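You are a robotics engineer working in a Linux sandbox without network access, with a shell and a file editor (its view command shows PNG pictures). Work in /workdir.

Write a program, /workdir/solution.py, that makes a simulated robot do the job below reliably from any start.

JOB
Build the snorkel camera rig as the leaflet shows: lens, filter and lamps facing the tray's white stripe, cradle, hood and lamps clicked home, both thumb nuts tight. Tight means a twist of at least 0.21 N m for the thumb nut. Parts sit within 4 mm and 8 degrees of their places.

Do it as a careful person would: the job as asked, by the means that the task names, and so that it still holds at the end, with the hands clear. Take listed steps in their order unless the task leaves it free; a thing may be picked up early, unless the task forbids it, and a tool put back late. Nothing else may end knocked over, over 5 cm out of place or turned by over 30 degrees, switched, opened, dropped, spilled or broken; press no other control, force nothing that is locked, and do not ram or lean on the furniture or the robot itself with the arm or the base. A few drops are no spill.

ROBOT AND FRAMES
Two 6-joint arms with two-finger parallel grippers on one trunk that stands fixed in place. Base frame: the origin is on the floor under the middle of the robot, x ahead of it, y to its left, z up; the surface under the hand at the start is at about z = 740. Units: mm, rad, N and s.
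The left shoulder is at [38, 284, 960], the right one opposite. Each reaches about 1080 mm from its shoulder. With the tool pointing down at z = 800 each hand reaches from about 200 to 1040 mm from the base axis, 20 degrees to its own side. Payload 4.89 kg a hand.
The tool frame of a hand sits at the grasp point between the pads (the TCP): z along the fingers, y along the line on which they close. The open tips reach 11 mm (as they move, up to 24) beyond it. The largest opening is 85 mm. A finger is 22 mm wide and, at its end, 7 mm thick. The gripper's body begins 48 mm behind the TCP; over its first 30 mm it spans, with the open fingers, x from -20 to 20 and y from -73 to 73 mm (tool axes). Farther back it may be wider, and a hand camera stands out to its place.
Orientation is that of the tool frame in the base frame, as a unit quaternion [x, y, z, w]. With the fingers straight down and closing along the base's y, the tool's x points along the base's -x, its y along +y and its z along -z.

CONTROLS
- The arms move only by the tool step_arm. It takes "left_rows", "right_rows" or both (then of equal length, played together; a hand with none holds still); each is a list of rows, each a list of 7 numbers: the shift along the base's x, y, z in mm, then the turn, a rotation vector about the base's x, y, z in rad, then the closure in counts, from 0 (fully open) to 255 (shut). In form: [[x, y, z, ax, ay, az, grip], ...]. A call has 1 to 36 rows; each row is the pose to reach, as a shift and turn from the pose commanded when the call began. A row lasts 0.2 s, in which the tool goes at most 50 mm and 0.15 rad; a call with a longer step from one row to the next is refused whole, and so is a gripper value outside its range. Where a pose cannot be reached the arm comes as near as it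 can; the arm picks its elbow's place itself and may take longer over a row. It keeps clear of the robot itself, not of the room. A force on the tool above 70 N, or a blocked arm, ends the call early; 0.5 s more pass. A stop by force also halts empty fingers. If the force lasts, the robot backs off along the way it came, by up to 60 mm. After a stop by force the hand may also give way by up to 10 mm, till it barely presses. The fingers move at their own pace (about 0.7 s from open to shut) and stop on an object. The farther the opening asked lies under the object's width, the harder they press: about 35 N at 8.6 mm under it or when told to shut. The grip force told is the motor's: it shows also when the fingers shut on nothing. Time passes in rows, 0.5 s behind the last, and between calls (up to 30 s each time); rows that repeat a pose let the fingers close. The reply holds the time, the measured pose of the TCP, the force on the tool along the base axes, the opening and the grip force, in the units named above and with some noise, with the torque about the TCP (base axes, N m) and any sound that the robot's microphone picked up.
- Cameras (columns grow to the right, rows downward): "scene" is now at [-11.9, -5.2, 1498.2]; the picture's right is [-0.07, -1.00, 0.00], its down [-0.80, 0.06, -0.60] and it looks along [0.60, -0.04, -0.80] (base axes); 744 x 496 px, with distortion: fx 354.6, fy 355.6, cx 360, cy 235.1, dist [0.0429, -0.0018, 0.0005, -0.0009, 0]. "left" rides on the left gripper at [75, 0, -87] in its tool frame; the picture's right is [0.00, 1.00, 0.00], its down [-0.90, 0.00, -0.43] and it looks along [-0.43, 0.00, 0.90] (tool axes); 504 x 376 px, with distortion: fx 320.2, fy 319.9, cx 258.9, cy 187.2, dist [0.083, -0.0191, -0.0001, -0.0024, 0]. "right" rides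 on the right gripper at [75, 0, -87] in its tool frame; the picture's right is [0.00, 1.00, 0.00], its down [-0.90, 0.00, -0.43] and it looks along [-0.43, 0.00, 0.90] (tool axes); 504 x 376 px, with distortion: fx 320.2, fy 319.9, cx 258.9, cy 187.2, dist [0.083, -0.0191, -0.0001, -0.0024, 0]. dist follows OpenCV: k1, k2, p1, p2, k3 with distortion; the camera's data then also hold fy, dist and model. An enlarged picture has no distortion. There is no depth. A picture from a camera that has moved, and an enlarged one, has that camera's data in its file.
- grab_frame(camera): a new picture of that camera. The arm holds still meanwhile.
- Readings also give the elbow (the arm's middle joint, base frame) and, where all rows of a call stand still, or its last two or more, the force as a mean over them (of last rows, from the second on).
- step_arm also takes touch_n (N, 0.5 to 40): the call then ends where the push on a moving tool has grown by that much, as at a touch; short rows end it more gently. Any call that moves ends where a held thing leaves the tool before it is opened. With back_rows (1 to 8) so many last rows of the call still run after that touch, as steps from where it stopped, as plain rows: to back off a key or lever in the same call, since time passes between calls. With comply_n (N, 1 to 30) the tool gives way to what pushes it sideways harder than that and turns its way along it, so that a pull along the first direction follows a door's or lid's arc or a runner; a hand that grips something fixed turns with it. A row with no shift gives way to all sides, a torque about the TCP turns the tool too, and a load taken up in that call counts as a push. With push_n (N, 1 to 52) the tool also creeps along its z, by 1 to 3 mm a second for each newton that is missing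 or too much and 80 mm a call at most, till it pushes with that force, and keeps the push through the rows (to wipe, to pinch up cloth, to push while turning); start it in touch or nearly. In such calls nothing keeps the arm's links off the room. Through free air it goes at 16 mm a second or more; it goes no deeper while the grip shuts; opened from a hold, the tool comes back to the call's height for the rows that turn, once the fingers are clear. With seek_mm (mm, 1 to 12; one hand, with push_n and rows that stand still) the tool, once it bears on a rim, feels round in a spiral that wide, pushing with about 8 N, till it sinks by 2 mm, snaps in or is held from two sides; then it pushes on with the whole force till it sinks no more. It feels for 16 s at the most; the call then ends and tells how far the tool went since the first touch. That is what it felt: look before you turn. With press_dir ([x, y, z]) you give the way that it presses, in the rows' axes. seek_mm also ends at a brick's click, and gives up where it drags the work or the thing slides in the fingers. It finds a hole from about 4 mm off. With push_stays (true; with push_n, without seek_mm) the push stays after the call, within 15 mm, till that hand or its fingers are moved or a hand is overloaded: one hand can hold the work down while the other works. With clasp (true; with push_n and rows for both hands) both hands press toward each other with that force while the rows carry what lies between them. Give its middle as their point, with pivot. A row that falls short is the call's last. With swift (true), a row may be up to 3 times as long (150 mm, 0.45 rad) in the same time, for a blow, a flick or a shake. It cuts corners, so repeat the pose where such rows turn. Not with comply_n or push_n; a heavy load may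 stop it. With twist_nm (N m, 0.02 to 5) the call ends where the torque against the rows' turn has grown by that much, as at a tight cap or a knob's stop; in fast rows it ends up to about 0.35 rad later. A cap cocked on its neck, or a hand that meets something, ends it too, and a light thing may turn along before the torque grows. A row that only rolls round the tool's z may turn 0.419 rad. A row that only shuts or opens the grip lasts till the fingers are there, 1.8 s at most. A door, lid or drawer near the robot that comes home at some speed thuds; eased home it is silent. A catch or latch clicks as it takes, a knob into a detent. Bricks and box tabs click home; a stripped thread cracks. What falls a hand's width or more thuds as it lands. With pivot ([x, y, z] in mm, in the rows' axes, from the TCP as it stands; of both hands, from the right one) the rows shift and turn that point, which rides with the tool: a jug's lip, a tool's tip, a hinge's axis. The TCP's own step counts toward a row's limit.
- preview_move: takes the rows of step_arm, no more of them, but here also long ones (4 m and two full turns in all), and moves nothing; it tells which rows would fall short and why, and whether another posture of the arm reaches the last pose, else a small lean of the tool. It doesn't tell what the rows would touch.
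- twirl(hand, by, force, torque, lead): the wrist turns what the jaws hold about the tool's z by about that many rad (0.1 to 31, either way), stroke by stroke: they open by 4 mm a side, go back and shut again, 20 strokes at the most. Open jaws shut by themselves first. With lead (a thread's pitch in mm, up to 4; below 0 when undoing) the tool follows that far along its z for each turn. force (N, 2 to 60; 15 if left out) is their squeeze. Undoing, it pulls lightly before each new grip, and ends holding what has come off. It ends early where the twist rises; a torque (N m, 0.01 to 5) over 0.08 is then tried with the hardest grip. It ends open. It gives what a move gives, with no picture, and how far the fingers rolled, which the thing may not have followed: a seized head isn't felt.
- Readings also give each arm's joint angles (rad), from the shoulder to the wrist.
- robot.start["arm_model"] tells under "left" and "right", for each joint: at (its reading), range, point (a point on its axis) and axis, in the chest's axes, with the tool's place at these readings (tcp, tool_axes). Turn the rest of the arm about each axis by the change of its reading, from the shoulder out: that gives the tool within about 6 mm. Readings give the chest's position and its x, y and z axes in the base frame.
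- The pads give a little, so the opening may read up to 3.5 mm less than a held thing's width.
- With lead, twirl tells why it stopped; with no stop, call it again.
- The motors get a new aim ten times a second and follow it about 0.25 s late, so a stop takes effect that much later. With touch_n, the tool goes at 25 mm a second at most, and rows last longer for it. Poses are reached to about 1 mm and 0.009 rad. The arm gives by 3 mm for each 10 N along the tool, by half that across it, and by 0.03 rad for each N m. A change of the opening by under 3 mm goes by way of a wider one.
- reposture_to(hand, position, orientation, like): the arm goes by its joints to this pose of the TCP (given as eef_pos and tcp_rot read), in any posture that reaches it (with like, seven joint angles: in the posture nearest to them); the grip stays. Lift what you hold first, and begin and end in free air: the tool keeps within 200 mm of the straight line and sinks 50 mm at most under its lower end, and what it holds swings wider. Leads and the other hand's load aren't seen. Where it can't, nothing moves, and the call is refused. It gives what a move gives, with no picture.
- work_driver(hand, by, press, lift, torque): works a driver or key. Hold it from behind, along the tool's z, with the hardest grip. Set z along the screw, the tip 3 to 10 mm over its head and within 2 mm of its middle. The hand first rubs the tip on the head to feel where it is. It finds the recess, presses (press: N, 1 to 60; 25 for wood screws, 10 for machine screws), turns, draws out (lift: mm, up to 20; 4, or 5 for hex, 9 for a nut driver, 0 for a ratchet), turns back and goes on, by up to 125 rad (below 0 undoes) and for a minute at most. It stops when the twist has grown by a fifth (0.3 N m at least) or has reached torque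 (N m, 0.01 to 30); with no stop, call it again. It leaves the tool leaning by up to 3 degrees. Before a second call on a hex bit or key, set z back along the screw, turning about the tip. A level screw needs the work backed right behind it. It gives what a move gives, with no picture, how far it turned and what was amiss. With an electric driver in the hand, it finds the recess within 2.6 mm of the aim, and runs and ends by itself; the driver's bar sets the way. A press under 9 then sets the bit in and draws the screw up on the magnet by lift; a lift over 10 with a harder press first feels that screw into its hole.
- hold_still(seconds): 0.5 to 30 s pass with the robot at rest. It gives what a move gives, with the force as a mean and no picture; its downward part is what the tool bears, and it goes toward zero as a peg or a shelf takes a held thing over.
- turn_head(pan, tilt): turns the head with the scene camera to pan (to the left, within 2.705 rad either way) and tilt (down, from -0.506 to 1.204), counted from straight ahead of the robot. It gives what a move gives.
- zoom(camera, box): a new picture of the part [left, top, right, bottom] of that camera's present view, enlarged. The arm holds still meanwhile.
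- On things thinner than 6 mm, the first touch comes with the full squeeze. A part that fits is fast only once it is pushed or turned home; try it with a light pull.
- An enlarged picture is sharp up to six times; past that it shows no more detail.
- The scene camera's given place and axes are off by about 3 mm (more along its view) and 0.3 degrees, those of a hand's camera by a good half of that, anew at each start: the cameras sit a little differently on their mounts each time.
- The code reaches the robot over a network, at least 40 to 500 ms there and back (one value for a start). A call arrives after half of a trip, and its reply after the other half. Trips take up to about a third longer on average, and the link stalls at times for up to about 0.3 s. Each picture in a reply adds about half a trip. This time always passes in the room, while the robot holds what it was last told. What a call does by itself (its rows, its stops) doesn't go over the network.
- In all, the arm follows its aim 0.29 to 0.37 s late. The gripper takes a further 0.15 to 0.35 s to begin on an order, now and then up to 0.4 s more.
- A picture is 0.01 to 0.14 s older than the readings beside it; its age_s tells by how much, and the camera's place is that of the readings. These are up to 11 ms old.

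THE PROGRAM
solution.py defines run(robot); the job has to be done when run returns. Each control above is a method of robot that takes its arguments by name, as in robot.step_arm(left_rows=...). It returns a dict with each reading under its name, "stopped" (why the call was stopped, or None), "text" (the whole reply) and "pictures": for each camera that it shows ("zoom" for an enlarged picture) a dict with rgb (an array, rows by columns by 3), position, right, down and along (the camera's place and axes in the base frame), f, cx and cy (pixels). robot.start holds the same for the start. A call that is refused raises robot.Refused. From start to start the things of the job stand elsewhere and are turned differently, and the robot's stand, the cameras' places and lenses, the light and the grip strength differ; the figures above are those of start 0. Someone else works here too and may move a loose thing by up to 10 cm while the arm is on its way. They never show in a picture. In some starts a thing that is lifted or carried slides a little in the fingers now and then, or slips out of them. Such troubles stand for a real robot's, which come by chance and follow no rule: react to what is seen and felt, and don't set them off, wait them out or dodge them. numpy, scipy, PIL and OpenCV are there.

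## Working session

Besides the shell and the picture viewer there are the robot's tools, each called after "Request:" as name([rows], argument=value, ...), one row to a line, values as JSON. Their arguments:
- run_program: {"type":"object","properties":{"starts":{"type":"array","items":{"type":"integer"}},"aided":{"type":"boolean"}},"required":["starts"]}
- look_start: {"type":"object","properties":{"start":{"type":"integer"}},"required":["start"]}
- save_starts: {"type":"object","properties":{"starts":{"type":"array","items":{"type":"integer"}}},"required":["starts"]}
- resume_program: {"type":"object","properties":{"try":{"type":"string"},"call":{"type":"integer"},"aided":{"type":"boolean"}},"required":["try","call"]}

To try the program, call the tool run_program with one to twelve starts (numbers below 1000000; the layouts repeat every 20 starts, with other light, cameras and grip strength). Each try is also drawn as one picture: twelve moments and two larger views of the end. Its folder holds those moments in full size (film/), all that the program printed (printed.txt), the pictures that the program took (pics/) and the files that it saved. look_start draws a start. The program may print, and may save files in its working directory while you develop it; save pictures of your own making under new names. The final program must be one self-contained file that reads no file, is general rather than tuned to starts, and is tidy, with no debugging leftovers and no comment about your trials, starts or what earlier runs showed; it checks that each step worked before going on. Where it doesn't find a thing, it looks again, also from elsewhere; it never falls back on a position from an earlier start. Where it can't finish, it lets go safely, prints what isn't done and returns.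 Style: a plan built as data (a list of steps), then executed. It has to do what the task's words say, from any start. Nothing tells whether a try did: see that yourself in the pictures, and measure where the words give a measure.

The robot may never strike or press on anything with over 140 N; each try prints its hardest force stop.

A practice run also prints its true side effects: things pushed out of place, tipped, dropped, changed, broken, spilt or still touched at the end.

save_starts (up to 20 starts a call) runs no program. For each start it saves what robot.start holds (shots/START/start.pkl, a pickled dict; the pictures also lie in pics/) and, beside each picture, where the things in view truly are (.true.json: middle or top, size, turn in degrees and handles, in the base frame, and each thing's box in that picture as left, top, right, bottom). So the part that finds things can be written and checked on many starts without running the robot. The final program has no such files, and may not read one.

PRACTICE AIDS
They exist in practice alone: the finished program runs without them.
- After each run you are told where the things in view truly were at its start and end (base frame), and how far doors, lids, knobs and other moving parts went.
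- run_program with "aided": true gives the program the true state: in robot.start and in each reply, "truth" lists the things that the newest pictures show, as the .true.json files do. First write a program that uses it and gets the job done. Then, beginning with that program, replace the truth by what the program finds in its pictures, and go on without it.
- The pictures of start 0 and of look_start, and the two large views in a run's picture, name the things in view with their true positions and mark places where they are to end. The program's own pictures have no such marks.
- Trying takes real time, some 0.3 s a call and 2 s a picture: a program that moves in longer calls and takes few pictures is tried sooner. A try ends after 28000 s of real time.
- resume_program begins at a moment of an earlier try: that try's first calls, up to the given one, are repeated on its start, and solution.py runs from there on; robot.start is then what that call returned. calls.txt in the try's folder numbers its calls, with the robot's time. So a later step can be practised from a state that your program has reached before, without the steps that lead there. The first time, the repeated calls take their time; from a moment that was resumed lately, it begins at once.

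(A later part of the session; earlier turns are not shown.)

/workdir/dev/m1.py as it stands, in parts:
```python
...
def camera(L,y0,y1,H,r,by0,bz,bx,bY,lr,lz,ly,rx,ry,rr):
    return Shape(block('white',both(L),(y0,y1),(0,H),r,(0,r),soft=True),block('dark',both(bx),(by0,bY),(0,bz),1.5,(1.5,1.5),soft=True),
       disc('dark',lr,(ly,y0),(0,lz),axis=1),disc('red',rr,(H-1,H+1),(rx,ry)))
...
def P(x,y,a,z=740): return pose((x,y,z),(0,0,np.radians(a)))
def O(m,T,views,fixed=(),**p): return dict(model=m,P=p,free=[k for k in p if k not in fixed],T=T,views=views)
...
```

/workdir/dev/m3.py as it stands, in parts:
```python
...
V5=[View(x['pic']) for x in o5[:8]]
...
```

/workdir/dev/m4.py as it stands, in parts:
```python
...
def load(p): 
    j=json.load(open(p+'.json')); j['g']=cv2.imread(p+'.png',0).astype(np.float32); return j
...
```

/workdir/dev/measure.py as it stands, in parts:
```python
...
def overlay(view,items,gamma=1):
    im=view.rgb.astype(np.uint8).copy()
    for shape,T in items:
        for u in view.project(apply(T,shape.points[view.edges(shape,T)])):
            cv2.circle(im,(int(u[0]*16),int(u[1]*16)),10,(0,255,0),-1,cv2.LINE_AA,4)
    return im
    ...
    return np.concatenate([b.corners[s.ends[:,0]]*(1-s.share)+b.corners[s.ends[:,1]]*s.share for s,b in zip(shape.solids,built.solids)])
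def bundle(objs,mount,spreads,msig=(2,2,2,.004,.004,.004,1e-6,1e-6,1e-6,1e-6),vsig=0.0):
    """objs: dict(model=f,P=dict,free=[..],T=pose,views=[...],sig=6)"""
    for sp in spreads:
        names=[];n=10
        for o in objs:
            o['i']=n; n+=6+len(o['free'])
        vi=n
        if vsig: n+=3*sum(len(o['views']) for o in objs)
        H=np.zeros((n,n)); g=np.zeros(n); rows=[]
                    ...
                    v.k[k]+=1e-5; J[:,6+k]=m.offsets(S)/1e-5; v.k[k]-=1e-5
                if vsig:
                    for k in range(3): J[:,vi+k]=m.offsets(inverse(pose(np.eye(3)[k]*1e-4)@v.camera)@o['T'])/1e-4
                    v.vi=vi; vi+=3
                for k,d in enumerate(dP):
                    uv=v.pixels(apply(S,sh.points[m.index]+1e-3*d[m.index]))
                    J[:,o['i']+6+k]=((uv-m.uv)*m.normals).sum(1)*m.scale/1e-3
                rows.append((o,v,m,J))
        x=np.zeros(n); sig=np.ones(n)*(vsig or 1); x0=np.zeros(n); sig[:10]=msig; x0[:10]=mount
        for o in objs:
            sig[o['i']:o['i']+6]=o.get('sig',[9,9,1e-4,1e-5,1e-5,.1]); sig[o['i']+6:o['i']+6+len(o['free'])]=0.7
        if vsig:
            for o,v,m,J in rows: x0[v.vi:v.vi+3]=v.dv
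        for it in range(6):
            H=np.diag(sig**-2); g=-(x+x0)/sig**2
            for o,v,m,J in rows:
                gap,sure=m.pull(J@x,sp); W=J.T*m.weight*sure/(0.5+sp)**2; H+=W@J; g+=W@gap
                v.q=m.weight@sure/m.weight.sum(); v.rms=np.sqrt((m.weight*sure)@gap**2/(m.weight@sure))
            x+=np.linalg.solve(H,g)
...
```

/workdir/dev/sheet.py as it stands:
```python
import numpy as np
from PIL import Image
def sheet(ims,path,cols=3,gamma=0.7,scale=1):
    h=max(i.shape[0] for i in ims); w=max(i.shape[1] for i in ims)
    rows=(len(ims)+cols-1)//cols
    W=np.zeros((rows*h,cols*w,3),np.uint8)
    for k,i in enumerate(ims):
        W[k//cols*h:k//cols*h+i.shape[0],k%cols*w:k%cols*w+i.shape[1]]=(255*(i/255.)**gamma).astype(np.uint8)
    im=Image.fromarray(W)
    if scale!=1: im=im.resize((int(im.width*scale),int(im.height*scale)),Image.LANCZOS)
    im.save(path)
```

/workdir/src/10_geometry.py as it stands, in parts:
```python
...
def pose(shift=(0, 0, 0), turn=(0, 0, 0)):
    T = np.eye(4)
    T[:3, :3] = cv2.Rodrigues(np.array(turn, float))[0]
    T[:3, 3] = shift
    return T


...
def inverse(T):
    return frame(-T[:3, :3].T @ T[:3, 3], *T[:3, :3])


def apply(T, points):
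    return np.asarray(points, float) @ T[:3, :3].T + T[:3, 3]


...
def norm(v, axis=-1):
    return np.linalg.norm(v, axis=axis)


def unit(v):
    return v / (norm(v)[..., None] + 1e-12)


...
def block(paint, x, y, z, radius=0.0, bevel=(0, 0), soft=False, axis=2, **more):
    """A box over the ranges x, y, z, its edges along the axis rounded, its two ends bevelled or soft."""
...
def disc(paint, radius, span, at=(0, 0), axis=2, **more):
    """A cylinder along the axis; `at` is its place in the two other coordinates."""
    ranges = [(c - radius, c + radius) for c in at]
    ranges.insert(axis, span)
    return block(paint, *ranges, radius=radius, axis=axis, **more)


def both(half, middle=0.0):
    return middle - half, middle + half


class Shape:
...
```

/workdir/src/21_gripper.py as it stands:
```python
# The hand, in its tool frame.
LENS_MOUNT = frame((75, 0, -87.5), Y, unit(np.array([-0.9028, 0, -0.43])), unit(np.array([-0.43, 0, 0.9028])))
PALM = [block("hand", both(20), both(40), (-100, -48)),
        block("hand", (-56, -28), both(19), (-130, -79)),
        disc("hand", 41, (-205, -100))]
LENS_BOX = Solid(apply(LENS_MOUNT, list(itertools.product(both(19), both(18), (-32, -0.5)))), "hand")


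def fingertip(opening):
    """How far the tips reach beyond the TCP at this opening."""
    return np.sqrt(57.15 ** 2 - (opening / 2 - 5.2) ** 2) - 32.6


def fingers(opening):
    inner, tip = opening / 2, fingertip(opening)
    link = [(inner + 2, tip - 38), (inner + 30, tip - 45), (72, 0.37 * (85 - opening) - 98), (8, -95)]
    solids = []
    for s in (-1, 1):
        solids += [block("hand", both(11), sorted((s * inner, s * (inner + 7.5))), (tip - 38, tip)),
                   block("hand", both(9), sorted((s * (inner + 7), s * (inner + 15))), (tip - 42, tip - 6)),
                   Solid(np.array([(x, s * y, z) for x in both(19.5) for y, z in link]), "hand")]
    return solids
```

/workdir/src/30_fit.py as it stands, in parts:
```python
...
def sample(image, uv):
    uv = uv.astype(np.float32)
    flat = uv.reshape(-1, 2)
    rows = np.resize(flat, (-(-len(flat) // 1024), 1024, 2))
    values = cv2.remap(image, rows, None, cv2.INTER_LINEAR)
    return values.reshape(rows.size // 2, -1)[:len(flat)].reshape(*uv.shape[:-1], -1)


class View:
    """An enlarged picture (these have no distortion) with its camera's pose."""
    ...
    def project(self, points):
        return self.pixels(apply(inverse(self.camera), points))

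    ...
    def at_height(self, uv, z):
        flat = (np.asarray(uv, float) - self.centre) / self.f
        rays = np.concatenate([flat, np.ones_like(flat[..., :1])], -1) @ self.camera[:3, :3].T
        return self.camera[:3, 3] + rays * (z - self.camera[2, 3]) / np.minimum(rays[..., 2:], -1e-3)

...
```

```bash
cd /workdir; cat > dev/m5.py <<'EOF'
exec(open('/workdir/dev/measure.py').read())
from scipy.optimize import least_squares
o=pickle.load(open('/workdir/runs/006_start0/orbit.pkl','rb'))
sheet([o[i]['pic']['rgb'] for i in(0,18,24)],'/workdir/pics/a.png')
V=[View(x['pic']) for x in o[:24]]
sift=cv2.SIFT_create(contrastThreshold=0.02,enable_precise_upscale=True)
K=[sift.detectAndCompute(cv2.cvtColor(x['pic']['rgb'],cv2.COLOR_RGB2GRAY),None) for x in o[:24]]
pairs=[]
for i in range(24):
  for j in range(i+1,24):
    if i//2==j//2: continue
    m=[a for a,b in cv2.BFMatcher().knnMatch(K[i][1],K[j][1],2) if a.distance<.7*b.distance]
    if len(m)<25: continue
    A=np.array([K[i][0][a.queryIdx].pt for a in m]);B=np.array([K[j][0][a.trainIdx].pt for a in m])
    Hm,k=cv2.findHomography(A,B,cv2.RANSAC,1.5); k=k.ravel()>0
    if k.sum()>25 and norm(A[k]-B[k]).mean()>5: pairs.append((i,j,A[k],B[k]))
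print(len(pairs),sum(len(p[2]) for p in pairs))
def world(i,uv,x,dv):
    v=V[i]; C=pose(dv[i//2,:3])@v.told@pose(x[:3],x[3:6])@pose((0,0,0),dv[i//2,3:]); q=(uv-v.centre)/v.f; q=q*(1-x[6]-x[7]*(q**2).sum(1,keepdims=True))-x[8:10]
    d=np.c_[q,np.ones(len(q))]@C[:3,:3].T; n=np.array([np.cos(x[11])*np.cos(x[12]),np.cos(x[11])*np.sin(x[12]),np.sin(x[11])])
    return C[:3,3]+d*((np.array([x[10],0,880])-C[:3,3])@n/(d@n))[:,None]
def run(sig,vs,rs=1e-7):
    sig=np.r_[sig,100,1,1,np.tile([vs]*3+[rs]*3,12)]; x0=np.r_[np.zeros(10),900,-.5,0,np.zeros(72)]
    def res(y,pr=True):
        x=x0+y*sig; dv=x[13:].reshape(12,6)
        r=np.concatenate([(world(i,A,x,dv)-world(j,B,x,dv)).ravel() for i,j,A,B in pairs])
        return np.r_[r,y*.5] if pr else r
    y=least_squares(res,np.zeros(len(sig)),loss='soft_l1',f_scale=.5,max_nfev=15).x; x=x0+y*sig
    print('rms',np.sqrt((res(y,False)**2).mean()).round(3),x[:3],x[3:10]*1000,x[10],np.degrees(x[11:13]))
    if vs>.01: print(x[13:].reshape(12,6).T*np.array([1,1,1,1000,1000,1000])[:,None])
e=1e-7
run([2,2,2,.004,.004,.004,e,e,e,e],e)
run([2,2,2,.004,.004,.004,.02,e,e,e],e)
run([2,2,2,.004,.004,.004,.02,.05,.02,.02],e)
run([2,2,2,.004,.004,.004,.02,.05,.02,.02],.5,.001)
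EOF
time python3 dev/m5.py
```

```text
Still running in the background as job /tmp/bash_jobs.1000/8a46cd290724 (pid 1482).
```

View /workdir/pics/a.png

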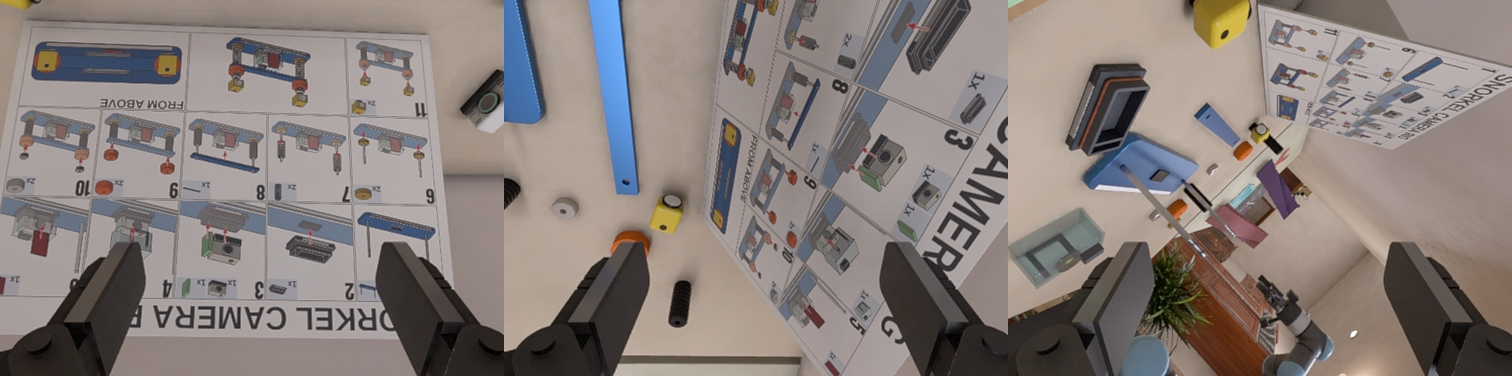

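```bash
cd /workdir; kill -- -$(cat /tmp/bash_jobs.1000/8a46cd290724/pid); cat /tmp/bash_jobs.1000/8a46cd290724/stdout; python3 - <<'EOF'
s=open('dev/m5.py').read()
a=s.index('print(len(pairs)')
s=s[:a]+'''print(len(pairs),sum(len(p[2]) for p in pairs),flush=True)
rng=np.random.default_rng(0); I=[];Q=[]
for i,j,A,B in pairs:
    k=rng.choice(len(A),20,replace=False)
    I.append(np.tile([i//2,j//2],(20,1))); Q.append(np.stack([(A[k]-V[i].centre)/V[i].f,(B[k]-V[j].centre)/V[j].f],1))
I=np.vstack(I);Q=np.vstack(Q)
def world(x):
    dv=x[13:].reshape(12,6)
    C=np.array([pose(dv[i,:3])@V[2*i].told@pose(x[:3],x[3:6])@pose((0,0,0),dv[i,3:]) for i in range(12)])[I]
    q=Q*(1-x[6]-x[7]*(Q**2).sum(-1,keepdims=True))-x[8:10]
    d=C[...,:3,0]*q[...,:1]+C[...,:3,1]*q[...,1:]+C[...,:3,2]; n=np.array([np.cos(x[11])*np.cos(x[12]),np.cos(x[11])*np.sin(x[12]),np.sin(x[11])])
    W=C[...,:3,3]+d*((np.array([x[10],0,880])-C[...,:3,3])@n/(d@n))[...,None]
    return (W[:,0]-W[:,1]).ravel()
def run(sig,vs,rs=1e-7):
    sig=np.r_[sig,100,1,1,np.tile([vs]*3+[rs]*3,12)]; x0=np.r_[np.zeros(10),900,-.5,0,np.zeros(72)]; y=np.zeros(len(sig))
    for it in range(14):
        r=world(x0+y*sig); J=np.array([(world(x0+(y+1e-5*d)*sig)-r)/1e-5 for d in np.eye(len(y))]).T
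        w=1/(1+(r/max(.4,20*.5**it))**2)
        y-=np.linalg.solve(J.T*w@J+.25*np.eye(len(y)),J.T*w@r+.25*y)
    x=x0+y*sig
    print('med',np.median(abs(r)).round(3),x[:3],x[3:10]*1000,x[10],np.degrees(x[11:13]),flush=True)
    if vs>.01: print(x[13:].reshape(12,6).T*np.array([1,1,1,1000,1000,1000])[:,None])
'''+s[s.index('e=1e-7\n'):]
open('dev/m5.py','w').write(s)
EOF
export OMP_NUM_THREADS=1 OPENBLAS_NUM_THREADS=1; time timeout 400 python3 dev/m5.py
```

```text
223 23538
rms 3.173 [-2.28 -1.55  2.17] [-0.33 -0.34 -1.94  0.   -0.    0.   -0.  ] 880.9002488459332 [-30.08  -2.05]
rms 3.172 [-2.25 -1.58  2.  ] [-0.37 -0.45 -1.97  0.9   0.    0.   -0.  ] 880.9100072183737 [-30.08  -2.06]
rms 3.173 [-2.26 -1.56  2.21] [-0.47  1.2  -2.14  0.14 -0.74  1.62  0.18] 880.8958883247338 [-30.09  -2.06]
rms 2.58 [-4.45 -0.16 36.92] [-7.7   5.18 -4.08 16.86  5.43  0.19  7.32] 866.2812399363826 [-30.19  -1.74]
[[  3.64   1.06   1.11   2.37  -2.54   5.17  -4.19  -4.2   -2.11   2.25   0.17  -3.17]
 [ -1.2    6.7   -1.52 -10.2   -1.47  -9.51   1.18   0.85   3.07   7.55   7.47  -2.86]
 [ -1.19  -1.21  -4.57  -2.46   7.65 -14.18   3.67   3.69   2.66   1.59   1.56   1.96]
 [ -3.83  -1.94   0.56  -2.16  -1.8   -1.9    0.78   0.71  -0.48   3.7    3.01   2.94]
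 [  0.15   1.85  -1.12  -2.21  -0.47  -0.79   0.5    0.3    0.19   3.91   0.19  -1.54]
 [  0.54   0.94  -0.87  -0.28   0.41  -1.18   0.29   0.22   0.46   0.29  -0.4   -0.78]]
223 23538
med 0.128 [-2.35 -1.76  2.32] [-0.73 -0.29 -1.03  0.    0.    0.   -0.  ] 880.9655490255748 [-30.09  -2.07]
med 0.127 [-2.3  -1.81  2.03] [-0.78 -0.47 -1.12  1.5   0.    0.   -0.  ] 880.979794928517 [-30.1   -2.08]
med 0.125 [-2.31 -1.79  2.11] [-0.13  0.98 -1.19  0.95  1.21  1.44 -0.62] 880.9790570795394 [-30.11  -2.09]
med 0.089 [-2.73 -1.26  3.21] [-1.74  0.24  0.59  4.08  3.35 -0.3   1.27] 879.7271113906414 [-30.14  -2.1 ]
[[ 0.25  0.18  0.13  0.19  0.03 -0.01 -0.2  -0.38 -0.25  0.3  -0.07 -0.18]
 [-0.09  0.44 -0.15 -0.48  0.05 -0.65  0.22 -0.12  0.14  0.39  0.45 -0.2 ]
 [-0.04 -0.37 -0.42 -0.09  0.39 -0.6   0.34  0.25  0.21  0.1   0.04  0.19]
 [-0.34 -0.43  0.17 -0.73 -0.39 -0.3   0.53  0.03  0.12  0.11  0.63  0.48]
 [ 0.21  0.03  0.   -0.67 -0.33  0.27 -0.2   0.14  0.09  0.47 -0.1   0.11]
 [-0.02  0.66 -0.21  0.05 -0.44 -0.47  0.2   0.19 -0.4   0.57 -0.   -0.09]]bash: kill: (-1482) - No such process

real	0m49.147s
user	0m51.424s
sys	0m1.027s
```

```bash
cd /workdir; cat > dev/m6.py <<'EOF'
exec(open('/workdir/dev/m3.py').read().split("cr=O(")[0])
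def tray(L,W,r,h,z0,sx,sy,sh,px,pr,ph,pb,wx,wy0,wy1,py,so,wz0,wz1):
    return Shape(block('blue',both(L),both(W),(z0,h),r),block('dark',both(sx),both(sy,so),(h,sh)),block('white',both(wx),(wy0,wy1),(h-1,h+.2)),block('white',both(wx),(-W-.2,-W+1),(wz0,wz1)),
      *[disc('steel',pr,(h,ph),(s*px,py),bevel=(0,pb)) for s in(-1,1)])
def cradle(fx,fy,fz,wx,wy,wz,wr,px0,px1,py,sx0,sx1,pz,oz0,oz1,oo,stx,stz0,stz1,bz,bx,by):
    return Shape(block('dark',both(bx),both(by),(0,bz),3),block('dark',both(fx),both(fy),(bz,fz)),block('dark',both(wx),both(wy),(fz,wz),wr),
      block('orange',both(wx+oo),both(wy+oo),(oz0,oz1),wr+oo),block('white',both(stx),(-fy-.3,-fy+1),(stz0,stz1)),
      block('dark',(px0,px1),both(py),(pz,wz),hollow=True),block('dark',(sx0,sx1),both(py),(pz,wz),hollow=True))
def stand(L,y0,y1,H,r,iy,ix,fy,fw,fx):
    return Shape(block('wood',both(L),(y0,y1),(0,H),r),block('w',both(ix),both(iy),(6,H),hollow=True),block('w',both(fx),both(fw,fy),(6,H),hollow=True))
def filt(x,y,H,wx,w0,w1): return Shape(block('red',both(x),both(y),(0,H)),block('red',both(wx),both(y+.01),(w0,w1),hollow=True))
cr=O(cradle,P(621.45,222.85,-148.45),V[0:5],fixed=['bz'],bx=46,by=24,bz=6,fx=46,fy=24,fz=10,wx=41,wy=20,wz=24,wr=4,px0=-37.2,px1=24.2,py=16.6,sx0=27.4,sx1=37.3,pz=10,oz0=13.5,oz1=15,oo=.5,stx=30,stz0=1.5,stz1=8)
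tr=O(tray,P(579.2,2,-94.55),V[15:25],fixed=[],L=145,W=42,r=16,h=14,z0=2,sx=21,sy=10,sh=19,px=118,pr=4,ph=164,pb=1.,wx=125,wy0=-41,wy1=-33,py=0,so=0,wz0=3,wz1=11)
tr2=dict(tr); tr2['T']=P(569,10,-90); tr2['views']=V5; tr2['P']=dict(tr['P'])
T=P(435,108,-44)@pose((0,4,0))
ho=O(hood,T,V[5:10],lx=45,ly=23.5,lz0=46,lz=49,wx=44.5,wy=23,wr=4,kx0=7,kx1=35,ky=6.5,kz=62,c=-7,ro=23.3,ri=20.3,rl=17,ry=31,rm=28,rz=42,lez=4)
ca=O(camera,P(882,264,-18),V[25:29],L=29.5,y0=-10,y1=15.5,H=41,r=3,by0=-15.5,bz=13,bx=29.5,bY=15.5,lr=12.5,lz=26,ly=-15.5,rx=-16,ry=3,rr=5)
st=O(stand,P(663,387,-107),V[10:15],L=36.5,y0=-55.5,y1=25,H=19,r=5,iy=16.5,ix=5,fy=-39,fw=2.2,fx=20.5)
ins=O(insert,P(663,387,-107,746),V[10:15],x=4,y=15.5,H=40,r=1.5); ins['sig']=[9,9,1e-4,.1,.1,.1]
fi=O(filt,P(626,398,-107,746),V[10:15],fixed=['w0'],x=19.5,y=1.5,H=58,wx=16.5,w0=4,w1=38); fi['sig']=ins['sig']
m=np.array([-2.35,-1.76,2.3,-.0007,-.0003,-.001,0,0,0,0]); ms=[1e3]*3+[1e3]*3+[1e-6]*4
import measure_fix
def go(objs,sp):
    return bundle(objs,m,sp,fixmount=True)
for v in V[10:15]: v.blockers=[]
free=[x['free'] for x in(ho,ca,st,ins,fi)]
for x in(ho,ca,st,ins,fi): x['free']=[]
import io,contextlib
with contextlib.redirect_stdout(io.StringIO()): go([ho,ca,st,ins,fi],[1.5,1.5,1,1])
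for x,f in zip((ho,ca,st,ins,fi),free): x['free']=f
go([ho,ca,st,ins,fi],[1.3,1,1,.7,.5,.5,.3,.3,.3])
go([cr,tr,tr2],[.7,.5,.5,.3,.3,.3])
it=lambda *a:[(x['shape'],x['T']) for x in a]
sheet([overlay(V[i],it(ho)) for i in(6,7,8)]+[overlay(V[i],it(ca)) for i in(25,26,28)]+[overlay(V[i],it(st,ins,fi)) for i in(10,11,12)],'/workdir/pics/b.png')
for x in (ins,fi): print(inverse(st['T'])@x['T'])
EOF
touch dev/measure_fix.py; python3 - <<'EOF'
s=open('/workdir/dev/measure.py').read()
s=s.replace("vsig=0.0):","vsig=0.0,fixmount=False):").replace("x0[:10]=mount\n","x0[:10]=mount\n        if fixmount: sig[:10]=1e-7; x0[:10]=0\n")
open('/workdir/dev/measure.py','w').write(s)
EOF
export OMP_NUM_THREADS=1 OPENBLAS_NUM_THREADS=1; time python3 dev/m6.py
```

```text
mount [-2.35 -1.76  2.3 ] [-0.7 -0.3 -1.   0.   0.   0.   0. ]
hood [438.12 110.63 740.  ] -44.34 {'lx': 44.56, 'ly': 23.66, 'lz0': 46.79, 'lz': 48.69, 'wx': 43.99, 'wy': 23.14, 'wr': 1.46, 'kx0': 8.25, 'kx1': 35.67, 'ky': 6.77, 'kz': 61.69, 'c': -6.71, 'ro': 23.53, 'ri': 20.89, 'rl': 16.47, 'ry': 28.49, 'rm': 28.63, 'rz': 44.47, 'lez': 4.76} [0.6  0.68 0.67 0.63 0.72] [0.31 0.16 0.16 0.23 0.22]
camera [881.94 263.88 740.  ] -17.97 {'L': 29.02, 'y0': -10.43, 'y1': 15.37, 'H': 41.73, 'r': 3.15, 'by0': -15.22, 'bz': 13.86, 'bx': 29.37, 'bY': 15.16, 'lr': 11.88, 'lz': 27.97, 'ly': -14.41, 'rx': -16.06, 'ry': 2.53, 'rr': 4.95} [0.82 0.77 0.83 0.84] [0.17 0.18 0.14 0.12]
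stand [664.66 386.31 740.  ] -107.15 {'L': 35.76, 'y0': -57.68, 'y1': 21.96, 'H': 17.79, 'r': 3.66, 'iy': 18.38, 'ix': 5.03, 'fy': -41.81, 'fw': 2.58, 'fx': 21.03} [0.45 0.57 0.74 0.34 0.58] [0.29 0.17 0.24 0.35 0.16]
insert [662.65 386.82 746.  ] -106.71 {'x': 3.97, 'y': 15.67, 'H': 40.37, 'r': 2.09} [0.45 0.57 0.74 0.34 0.58] [0.29 0.17 0.24 0.35 0.16]
filt [626.   397.72 745.98] -106.09 {'x': 20.02, 'y': 0.08, 'H': 58.0, 'wx': 15.99, 'w0': 4.0, 'w1': 37.43} [0.45 0.57 0.74 0.34 0.58] [0.29 0.17 0.24 0.35 0.16]
mount [-2.35 -1.76  2.3 ] [-0.7 -0.3 -1.  -0.   0.   0.  -0. ]
cradle [621.4  222.91 740.  ] -148.35 {'bx': 45.49, 'by': 23.92, 'bz': 6.0, 'fx': 45.74, 'fy': 24.26, 'fz': 10.03, 'wx': 40.75, 'wy': 19.79, 'wz': 23.85, 'wr': 4.24, 'px0': -37.14, 'px1': 24.09, 'py': 16.62, 'sx0': 27.21, 'sx1': 37.68, 'pz': 10.35, 'oz0': 14.85, 'oz1': 14.9, 'oo': 0.44, 'stx': 30.02, 'stz0': 2.03, 'stz1': 8.52} [0.81 0.83 0.83 0.81 0.81] [0.18 0.12 0.15 0.18 0.16]
tray [579.3    2.44 740.  ] -94.47 {'L': 144.93, 'W': 41.04, 'r': 16.29, 'h': 14.05, 'z0': 1.17, 'sx': 21.4, 'sy': 10.43, 'sh': 18.6, 'px': 117.95, 'pr': 3.93, 'ph': 163.79, 'pb': 1.0, 'wx': 125.07, 'wy0': -40.9, 'wy1': -33.07, 'py': -0.02, 'so': -0.09, 'wz0': 1.36, 'wz1': 9.83} [0.85 0.84 0.83 0.84 0.82 0.83 0.82 0.85 0.79 0.78] [0.14 0.17 0.19 0.15 0.17 0.12 0.16 0.12 0.09 0.26]
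tray [569.51  10.05 740.  ] -89.91 {'L': 144.15, 'W': 40.82, 'r': 14.85, 'h': 13.97, 'z0': -1.37, 'sx': 21.86, 'sy': 10.82, 'sh': 17.78, 'px': 117.87, 'pr': 3.83, 'ph': 163.54, 'pb': 0.88, 'wx': 125.53, 'wy0': -40.91, 'wy1': -32.97, 'py': -0.46, 'so': -0.39, 'wz0': -1.21, 'wz1': 11.06} [0.84 0.79 0.83 0.83 0.79 0.82 0.8  0.8 ] [0.39 0.39 0.36 0.37 0.33 0.22 0.25 0.22]
[[ 1.   -0.01 -0.    0.11]
 [ 0.01  1.    0.01 -2.08]
 [ 0.   -0.01  1.    6.  ]
 [ 0.    0.    0.    1.  ]]
[[  1.    -0.02  -0.02   0.5 ]
 [  0.02   1.     0.02 -40.31]
 [  0.02  -0.02   1.     5.98]
 [  0.     0.     0.     1.  ]]
real	0m33.879s
user	0m29.980s
sys	0m2.809s
```

View /workdir/pics/b.png

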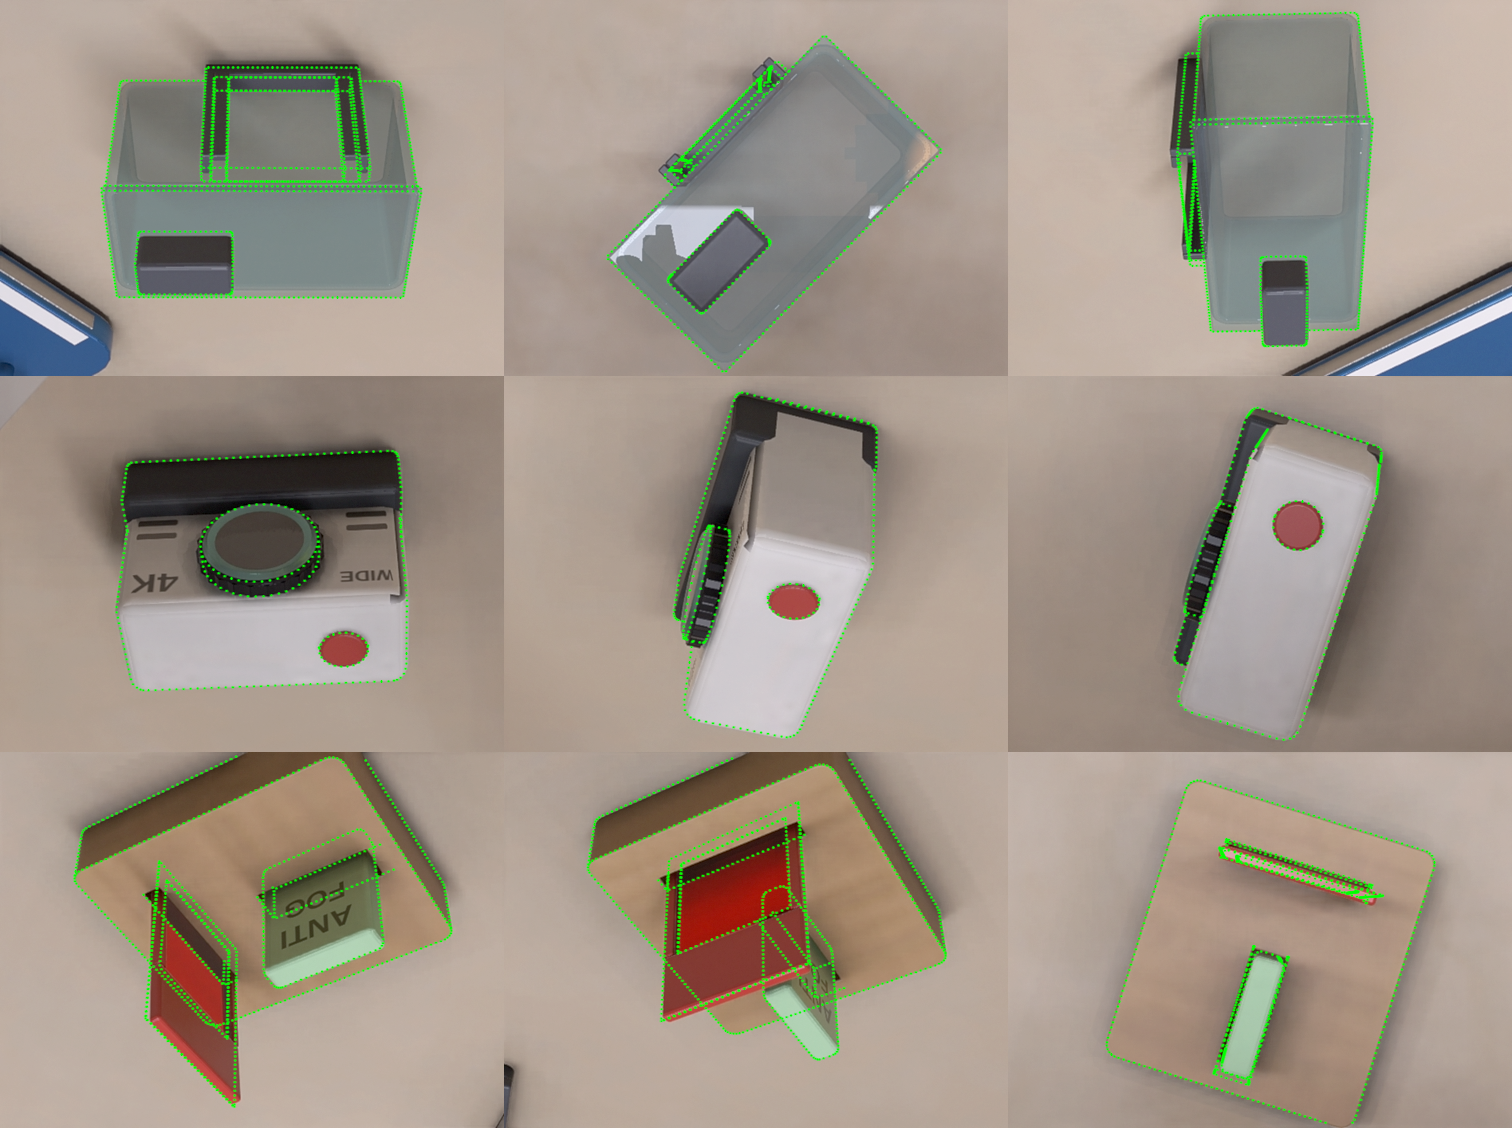

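```bash
cd /workdir; cat > dev/m7.py <<'EOF'
exec(open('/workdir/dev/m3.py').read().split("cr=O(")[0])
m=np.array([-2.35,-1.76,2.3,-.0007,-.0003,-.001,0,0,0,0])
def hood(lx,ly,lz0,lz,wx,wy,kx0,kx1,ky,kz,c,ro,ri,rl,ry,rm,rz,lez,rb,z0):
    S=[block('glass',both(lx),both(ly),(lz0,lz)),block('glass',both(wx),both(wy),(0,lz0),3.4),block('dark',(kx0,kx1),both(ky),(lz,kz),1.,(0,1.),soft=True),
       block('dark',(c-ro,c+ro),(-ry,-rb),(z0,rz)),block('dark',(c-ri,c+ri),(-rm,-rb+.01),(lez,rz),hollow=True),block('dark',(c-rl,c+rl),(-ry,-rb+.02),(lez,rz),hollow=True)]
    return Shape(*S)
for v in V[:29]: v.camera=v.told@pose(m[:3],m[3:6])
Th=P(438.12,110.63,-44.34)
def T(n,*obs):
    A=np.zeros((3,3));b=np.zeros(3)
    for i,uv in obs:
        v=V[i]; c=v.camera[:3,3]; d=unit(v.at_height(np.array(uv)-(i%3*504,i//3*376),740)-c); Q=np.eye(3)-np.outer(d,d); A+=Q;b+=Q@c
    print(n,apply(inverse(Th),np.linalg.solve(A,b)))
T('rail front outer +',(6,(202,908)),(7,(659,920)),(5,(1365,563)))
T('rail back outer +',(5,(1363,576)),(6,(201,924)),(7,(669,931)))
T('rail front outer -',(6,(369,908)),(7,(769,810)),(8,(1171,904)))
T('railbot',(6,(206,817)),(5,(1356,468)))
T('rail2bot',(6,(358,817)),(8,(1179,811)))
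ims=[]
for i,z in((7,42),(6,42),(5,42),(8,42)):
    a,b=np.meshgrid(np.arange(-36,24,.08),np.arange(-36,-18,.08)); im=sample(V[i].rgb,V[i].project(apply(Th,np.stack([a,b,0*a+z],-1)))).astype(np.uint8).copy()
    for k in range(-35,24,5): im[::5,int((k+36)/.08)]=(0,255,0)
    for k in range(-35,-18,5): im[int((k+36)/.08),::5]=(0,255,0)
    ims.append(im)
sheet(ims,'/workdir/pics/a.png',cols=2)
def ring(R,H,b0,b1,r): return Shape(disc('x',R,(0,H),bevel=(b0,b1)),disc('x',r,(0,H),hollow=True))
def lamp(x,y0,y1,z0,H,r,sr,lr,ly,lz,br,by,bh,gr): return Shape(block('yellow',both(x),(y0,y1),(z0,H),r,(r,r),soft=True),disc('dark',sr,(0,z0)),disc('dark',lr,(ly,y0),(0,lz),axis=1),disc('dark',br,(H-1,H+bh),(0,by)),disc('white',gr,(ly-.3,ly+1),(0,lz),axis=1))
def bar(L,W,H,px,r): return Shape(block('blue',both(L),both(W),(0,H)),*[disc('b',r,(0,H),(s*px,0),hollow=True) for s in(-1,1)])
we=O(ring,P(416,-406,0),V[29:32],fixed=['H'],R=21,H=12,b0=1,b1=1,r=4.6)
nu=O(ring,P(461,-189,0),V[32:35],fixed=['H'],R=15,H=14,b0=1,b1=1,r=4.3)
fl=O(ring,P(484,-263,0),V[35:38],fixed=['H'],R=26,H=28,b0=3,b1=3.5,r=4.6)
gr=O(ring,P(772,-408,0),V[38:41],fixed=['H'],R=14.5,H=72,b0=2,b1=2,r=4.6)
la=O(lamp,P(751,-238,163)@pose((0,3,0)),V[41:44],fixed=['H'],x=18,y0=-20,y1=20,z0=10,H=43,r=4,sr=11,lr=13,ly=-26,lz=26.5,br=4.5,by=9,bh=1,gr=10.5)
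ba=O(bar,P(691,-87,-88),V[44:47],fixed=['H','L'],L=138,W=14,H=10,px=118,r=4.7)
objs=[we,nu,fl,gr,la,ba]; free=[x['free'] for x in objs]
for x in objs: x['free']=[]
import io,contextlib
with contextlib.redirect_stdout(io.StringIO()): mr=bundle(objs,np.zeros(10),[2.5,2,1.5,1.5,1,1])
for x,f in zip(objs,free): x['free']=f
mr=bundle(objs,mr,[1.3,1,1,.7,.5,.5,.3,.3,.3])
it=lambda *a:[(x['shape'],x['T']) for x in a]
sheet([overlay(V[i],it(x)) for i,x in((29,we),(32,nu),(35,fl),(38,gr),(41,la),(42,la),(43,la),(44,ba))],'/workdir/pics/b.png',cols=4,scale=.8)
EOF
export OMP_NUM_THREADS=1 OPENBLAS_NUM_THREADS=1; time python3 dev/m7.py
```

```text
rail front outer + [ 16.2  -31.25  42.87]
rail back outer + [ 16.21 -28.69  47.33]
rail front outer - [-29.51 -30.63  42.51]
railbot [ 16.68 -31.23   2.25]
rail2bot [-29.75 -30.58   1.87]
mount [1.04 0.08 7.36] [ 4.11 -2.05  3.13  0.   -0.    0.    0.  ]
ring [ 415.5  -405.44  740.  ] -0.53 {'R': 20.42, 'H': 12.0, 'b0': 1.27, 'b1': 0.31, 'r': 4.61} [0.79 0.84 0.79] [0.2  0.15 0.2 ]
ring [ 460.54 -189.13  740.  ] 4.03 {'R': 14.62, 'H': 14.0, 'b0': 1.12, 'b1': 0.83, 'r': 4.39} [0.69 0.84 0.72] [0.25 0.11 0.21]
ring [ 482.96 -262.73  740.  ] 0.29 {'R': 25.28, 'H': 28.0, 'b0': 4.86, 'b1': 3.74, 'r': 4.66} [0.82 0.84 0.81] [0.18 0.11 0.17]
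ring [ 770.82 -407.72  740.  ] 4.72 {'R': 14.27, 'H': 72.0, 'b0': 3.59, 'b1': 2.05, 'r': 4.4} [0.79 0.81 0.78] [0.19 0.17 0.19]
lamp [ 749.56 -238.85  740.  ] 163.4 {'x': 17.3, 'y0': -20.62, 'y1': 20.24, 'z0': 14.02, 'H': 43.0, 'r': 5.69, 'sr': 10.16, 'lr': 12.8, 'ly': -24.11, 'lz': 28.67, 'br': 4.75, 'by': 9.65, 'bh': 0.85, 'gr': 12.51} [0.84 0.83 0.85] [0.15 0.2  0.13]
bar [690.68 -85.93 740.  ] -88.04 {'L': 138.0, 'W': 13.49, 'H': 10.0, 'px': 118.94, 'r': 4.99} [0.86 0.87 0.82] [0.14 0.14 0.19]
real	0m15.682s
user	0m13.371s
sys	0m1.747s
```

View /workdir/pics/a.png

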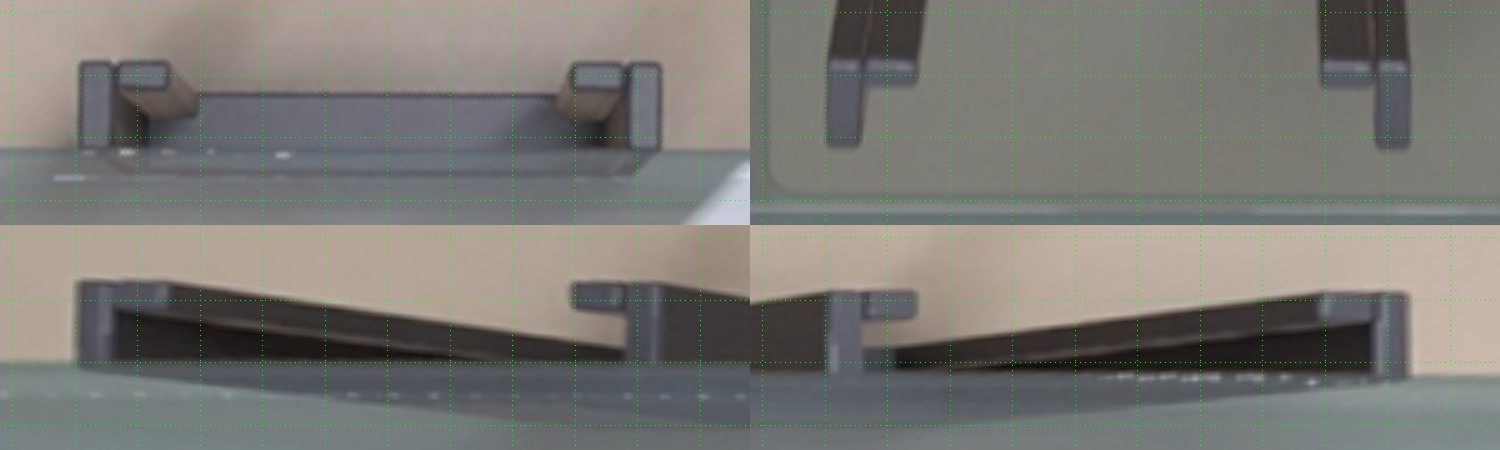

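View /workdir/pics/b.png

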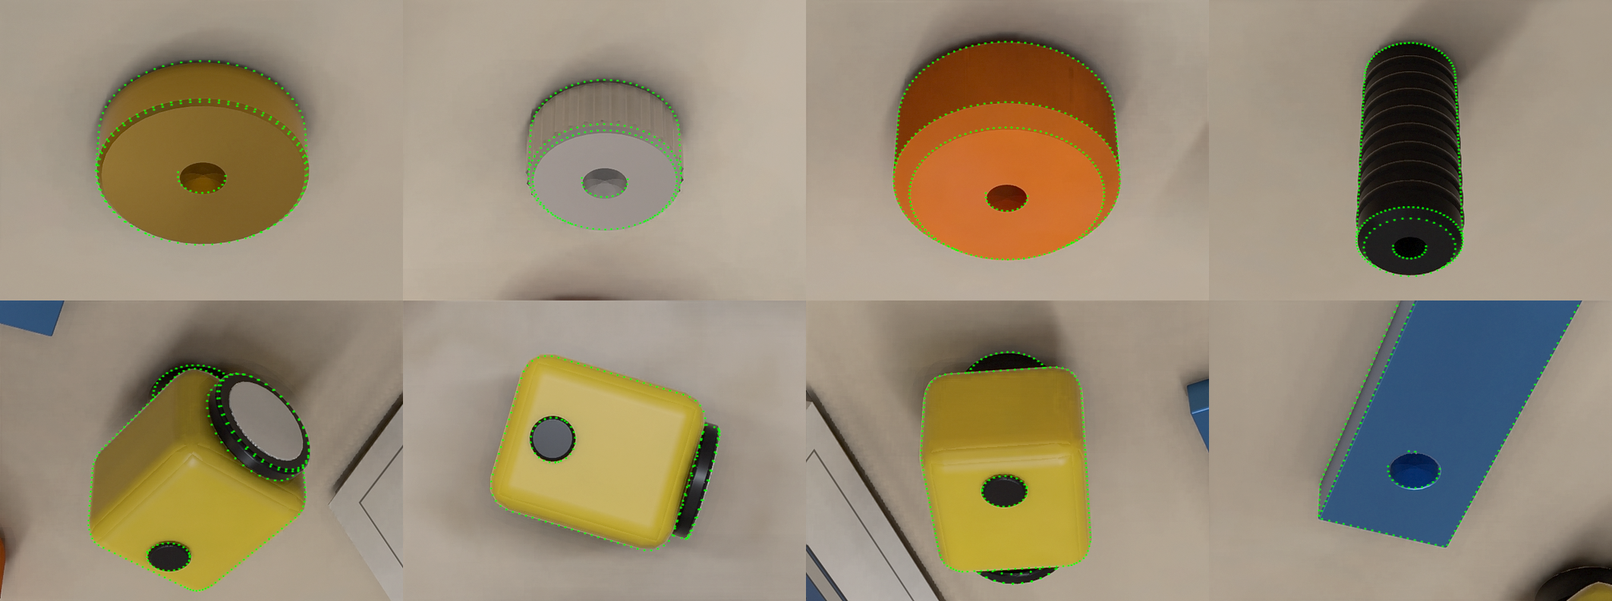

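```bash
cd /workdir
cat > src/20_parts.py <<'EOF'
# ----------------------------------------------------------------------------
# The things. Each has its origin under its middle, z up and its front at -y.
# ----------------------------------------------------------------------------

POST_X, POST_TOP, DECK = 118.0, 164.0, 14.0
RAIL_X = -6.45


def ring(paint, radius, height, bevel, bore):
    return Shape(disc(paint, radius, (0, height), bevel=(bevel, bevel)), disc(paint, bore, (0, height), hollow=True))


SHAPES = {
    "tray": Shape(
        block("blue", both(145), both(41.5), (2, DECK), 16),
        block("white", both(125), (-41, -33), (DECK - 1, DECK + 0.2)),
        block("dark", both(21.5), both(10.5), (DECK, 18.6)),
        *[disc("steel", 4, (DECK, POST_TOP), (x, 0), bevel=(0, 1)) for x in both(POST_X)]),
    "cradle": Shape(
        block("dark", both(45.8), both(24.1), (0, 10), 1),
        block("white", both(30), (-24.5, -23), (2, 8.5)),
        block("dark", both(40.8), both(19.8), (10, 24), 4.2),
        block("dark", (-37.15, 24.15), both(16.65), (10.2, 24), hollow=True),
        block("dark", (27.2, 37.4), both(16.65), (10.2, 24), hollow=True)),
    "camera": Shape(
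        block("dark", both(29.4), both(15.3), (0, 13.9), 1.5, (1.5, 1.5), soft=True),
        block("white", both(29.2), (-10.4, 15.4), (2, 41.8), 3.1, (0, 3.1), soft=True),
        block("dark", both(25), (15, 15.6), (3, 37)),
        disc("dark", 11.9, (-14.5, -10.4), (0, 28), axis=1),
        disc("red", 5, (41, 42.8), (-16.05, 2.55))),
    "insert": Shape(block("mint", both(4), both(15.6), (0, 40.2), 2, (2, 2), soft=True)),
    "hood": Shape(
        block("glass", both(44.5), both(23.6), (0, 47), 3.4),
        block("glass", both(44.7), both(23.8), (47, 48.7)),
        block("dark", both(23.2, RAIL_X), (-31, -23.8), (2, 42)),
        block("dark", both(20.65, RAIL_X), (-29, -23.7), (5, 42), hollow=True),
        block("dark", both(16.2, RAIL_X), (-31, -23.6), (5, 42), hollow=True),
        block("dark", (8.25, 35.7), both(6.8), (48.7, 61.8), 1, (0, 1), soft=True)),
    "filter": Shape(block("red", both(19.5), both(1.5), (0, 58))),
    "stand": Shape(block("wood", both(35.9), both(39.9), (0, 17.9), 4)),
    "weight": ring("brass", 21, 12, 1, 4.7),
    "grip": ring("dark", 14.5, 72, 2.1, 4.6),
    "bar": Shape(
        block("blue", both(138), both(14), (0, 10)),
        *[disc("blue", 5.1, (0, 10), (x, 0), hollow=True) for x in both(POST_X)]),
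    "float": ring("orange", 26, 28, 3.8, 4.75),
    "nut": ring("steel", 15, 14, 1, 4.5),
    "lamp": Shape(
        disc("dark", 10.5, (0, 13.5)),
        block("yellow", both(17.8), both(21), (13.5, 43), 5.5, (5.5, 5.5), soft=True),
        disc("dark", 13, (-24.8, -21), (0, 28.3), axis=1),
        disc("dark", 4.9, (42, 43.9), (0, 10))),
}

EOF
cat > dev/mech.py <<'EOF'
import numpy as np, sys, time
from scipy.spatial.transform import Rotation as Rot
def Rz(a): return Rot.from_rotvec([0,0,a]).as_matrix()
def Ry(a): return Rot.from_rotvec([0,a,0]).as_matrix()
DOWN=np.diag([-1.,1,-1])
def toolR(yaw,tilt=0): return Rz(np.radians(yaw))@DOWN@Ry(np.radians(tilt))
def tip(w): return np.sqrt(57.15**2-(w/2-5.2)**2)-32.6
def G(w): return int(np.clip(round(255*(1-w/85)),0,255))
class H:
    last=None
    def __init__(s,robot,side,g=0): s.r=robot; s.side=side; H.last=robot.start; s.g=g
    @property
    def p(s): return np.array(H.last[s.side+'_eef_pos'])
    @property
    def R(s): return Rot.from_quat(H.last[s.side+'_tcp_rot']).as_matrix()
    def log(s,tag):
        l=H.last; ex={k:v for k,v in l.items() if not(k.startswith(('left_','right_','chest','head')) or 'joints allow' in k or k in('text','clock','pictures','truth','stopped'))}
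        print(tag,s.p,'F',l[s.side+'_ft_force'],'T',l[s.side+'_ft_torque'],'w',l[s.side+'_gripper_width'],l[s.side+'_grip_force'],l['stopped'],ex or '',l['clock'],flush=True)
    def go(s,p,R=None,g=None,step=45,hold=0,tag=None,**kw):
        p=np.array(p,float); R=s.R if R is None else R; g=s.g if g is None else g
        d=p-s.p; rv=Rot.from_matrix(R@s.R.T).as_rotvec()
        n=int(max(1,np.ceil(np.linalg.norm(d)/step),np.ceil(np.linalg.norm(rv)/0.14)))
        rows=[[*map(float,d*(i+1)/n),*map(float,rv*(i+1)/n),g] for i in range(n)]; rows+=[rows[-1]]*hold
        H.last=s.r.step_arm(**{s.side+'_rows':rows},**kw); s.g=g
        if tag or H.last['stopped']: s.log(tag)
    def servo(s,p,R,tag='servo'):
        for i in range(6):
            e=s.p-p
            if np.linalg.norm(e[:2])<.45 and abs(e[2])<1: break
            s.go(p,R)
        print(' ',tag,i,(s.p-p).round(1),Rot.from_matrix(s.R@R.T).as_rotvec().round(3))
    def pic(s): s.r.zoom(camera=s.side,box=[110,100,410,324])
    def pick(s,xy,floor,w,yaw,tilt=0,off=0,clear=8,Z=990):
        R=toolR(yaw,tilt); t=np.radians(abs(tilt)); sh=11*np.cos(t)*(1-abs(tilt)/45); h=Rz(np.radians(yaw))@[-1,0,0]
        p=np.array([*xy,740+floor])+h*(sh+off)-R@[11,0,tip(w)]
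        s.go([*s.p[:2],Z]); s.go([*p[:2],Z],R,g=G(w+2*clear)); s.go(p+[0,0,35],R); s.servo(p+[0,0,35],R); s.go(p,R,step=8,touch_n=8,tag='down'); s.servo(p,R)
        s.go(s.p,R,g=255,tag='shut'); s.rel=s.R.T@(np.array([*xy,740])-s.p); s.w=w
        s.go(s.p+[0,0,60],R,step=20,hold=3,tag='lift'); s.pic(); s.go([*s.p[:2],Z],R)
    def over(s,xy,entry,yaw,tilt=0,Z=990):
        R=toolR(yaw,tilt); s.base=np.array([*xy,740])-R@s.rel; s.Rp=R
        s.go([*s.base[:2],Z],R); s.go(s.base+[0,0,entry+4],R,step=25); s.servo(s.base+[0,0,entry+4],R); s.pic()
    def down(s,z,n=6,step=4,**kw):
        s.go(s.base+[0,0,z],s.Rp,step=step,touch_n=n,tag='insert',**kw); print('   z',(s.p-s.base).round(1))
    def press(s,n):
        H.last=s.r.step_arm(**{s.side+'_rows':[[0,0,0,0,0,0,s.g]]*10},push_n=n); s.log('press %g'%n); print('   z',(s.p-s.base).round(1))
    def release(s,clear=4,Z=990):
        s.go(s.p,g=G(s.w+2*clear),tag='open'); s.go(s.p+[0,0,50],step=15); s.pic(); s.go([*s.p[:2],Z])
def tray(x,y): return (569.3+y,10-x)
EOF
cat dev/mech.py > solution.py; cat >> solution.py <<'EOF'
def run(robot):
    sys.stdout=open('log.txt','w')
    L=H(robot,'left'); R=H(robot,'right')
    R.go([450,-600,1080])
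    print('CRADLE'); L.pick((621.4,222.9),11.5,39.6,-148.4+180)
    L.over(tray(0,0),18.6,90); L.down(10); L.press(10); L.press(20); L.press(30); L.release()
    print('CAMERA'); L.pick((881.9,263.9),20,59,-18+90,Z=950)
    L.go([700,260,990]);L.over(tray(-6.5,0),38,0); L.down(20); L.release()
    print('INSERT'); L.pick((662.65,386.8),6+24,31,-106.9+180,off=3,clear=3); L.rel+=L.R.T@[0,0,6]
    L.over(tray(32.4,0),38,90); L.down(20); L.release(3)
    print('HOOD'); L.pick(np.array([438.12,110.63])+Rz(np.radians(-44.34))[:2,0]*-6.45,28,47.5,-44.34)
    L.over(tray(-6.45,0),66,-90); L.down(20); L.press(10); L.press(20); L.press(30); L.release(3)
    print('FILTER'); L.pick((626,397.7),6+46.5,3,-107+180,clear=4); L.rel+=L.R.T@[0,0,6]
    L.over(tray(-6.45,-26.5),72,90); L.down(26); L.release(2)
    L.go([450,600,1080],toolR(0))
    robot.zoom(camera='scene',box=[280,170,400,250])
    print('WEIGHT'); R.pick((416,-406),1.5,41,60,-39)
    R.over(tray(118,0),164,45,-39); R.down(145); R.down(10,step=5); R.release()
    robot.zoom(camera='scene',box=[280,170,400,250])
EOF
```

```text
(no output)
```

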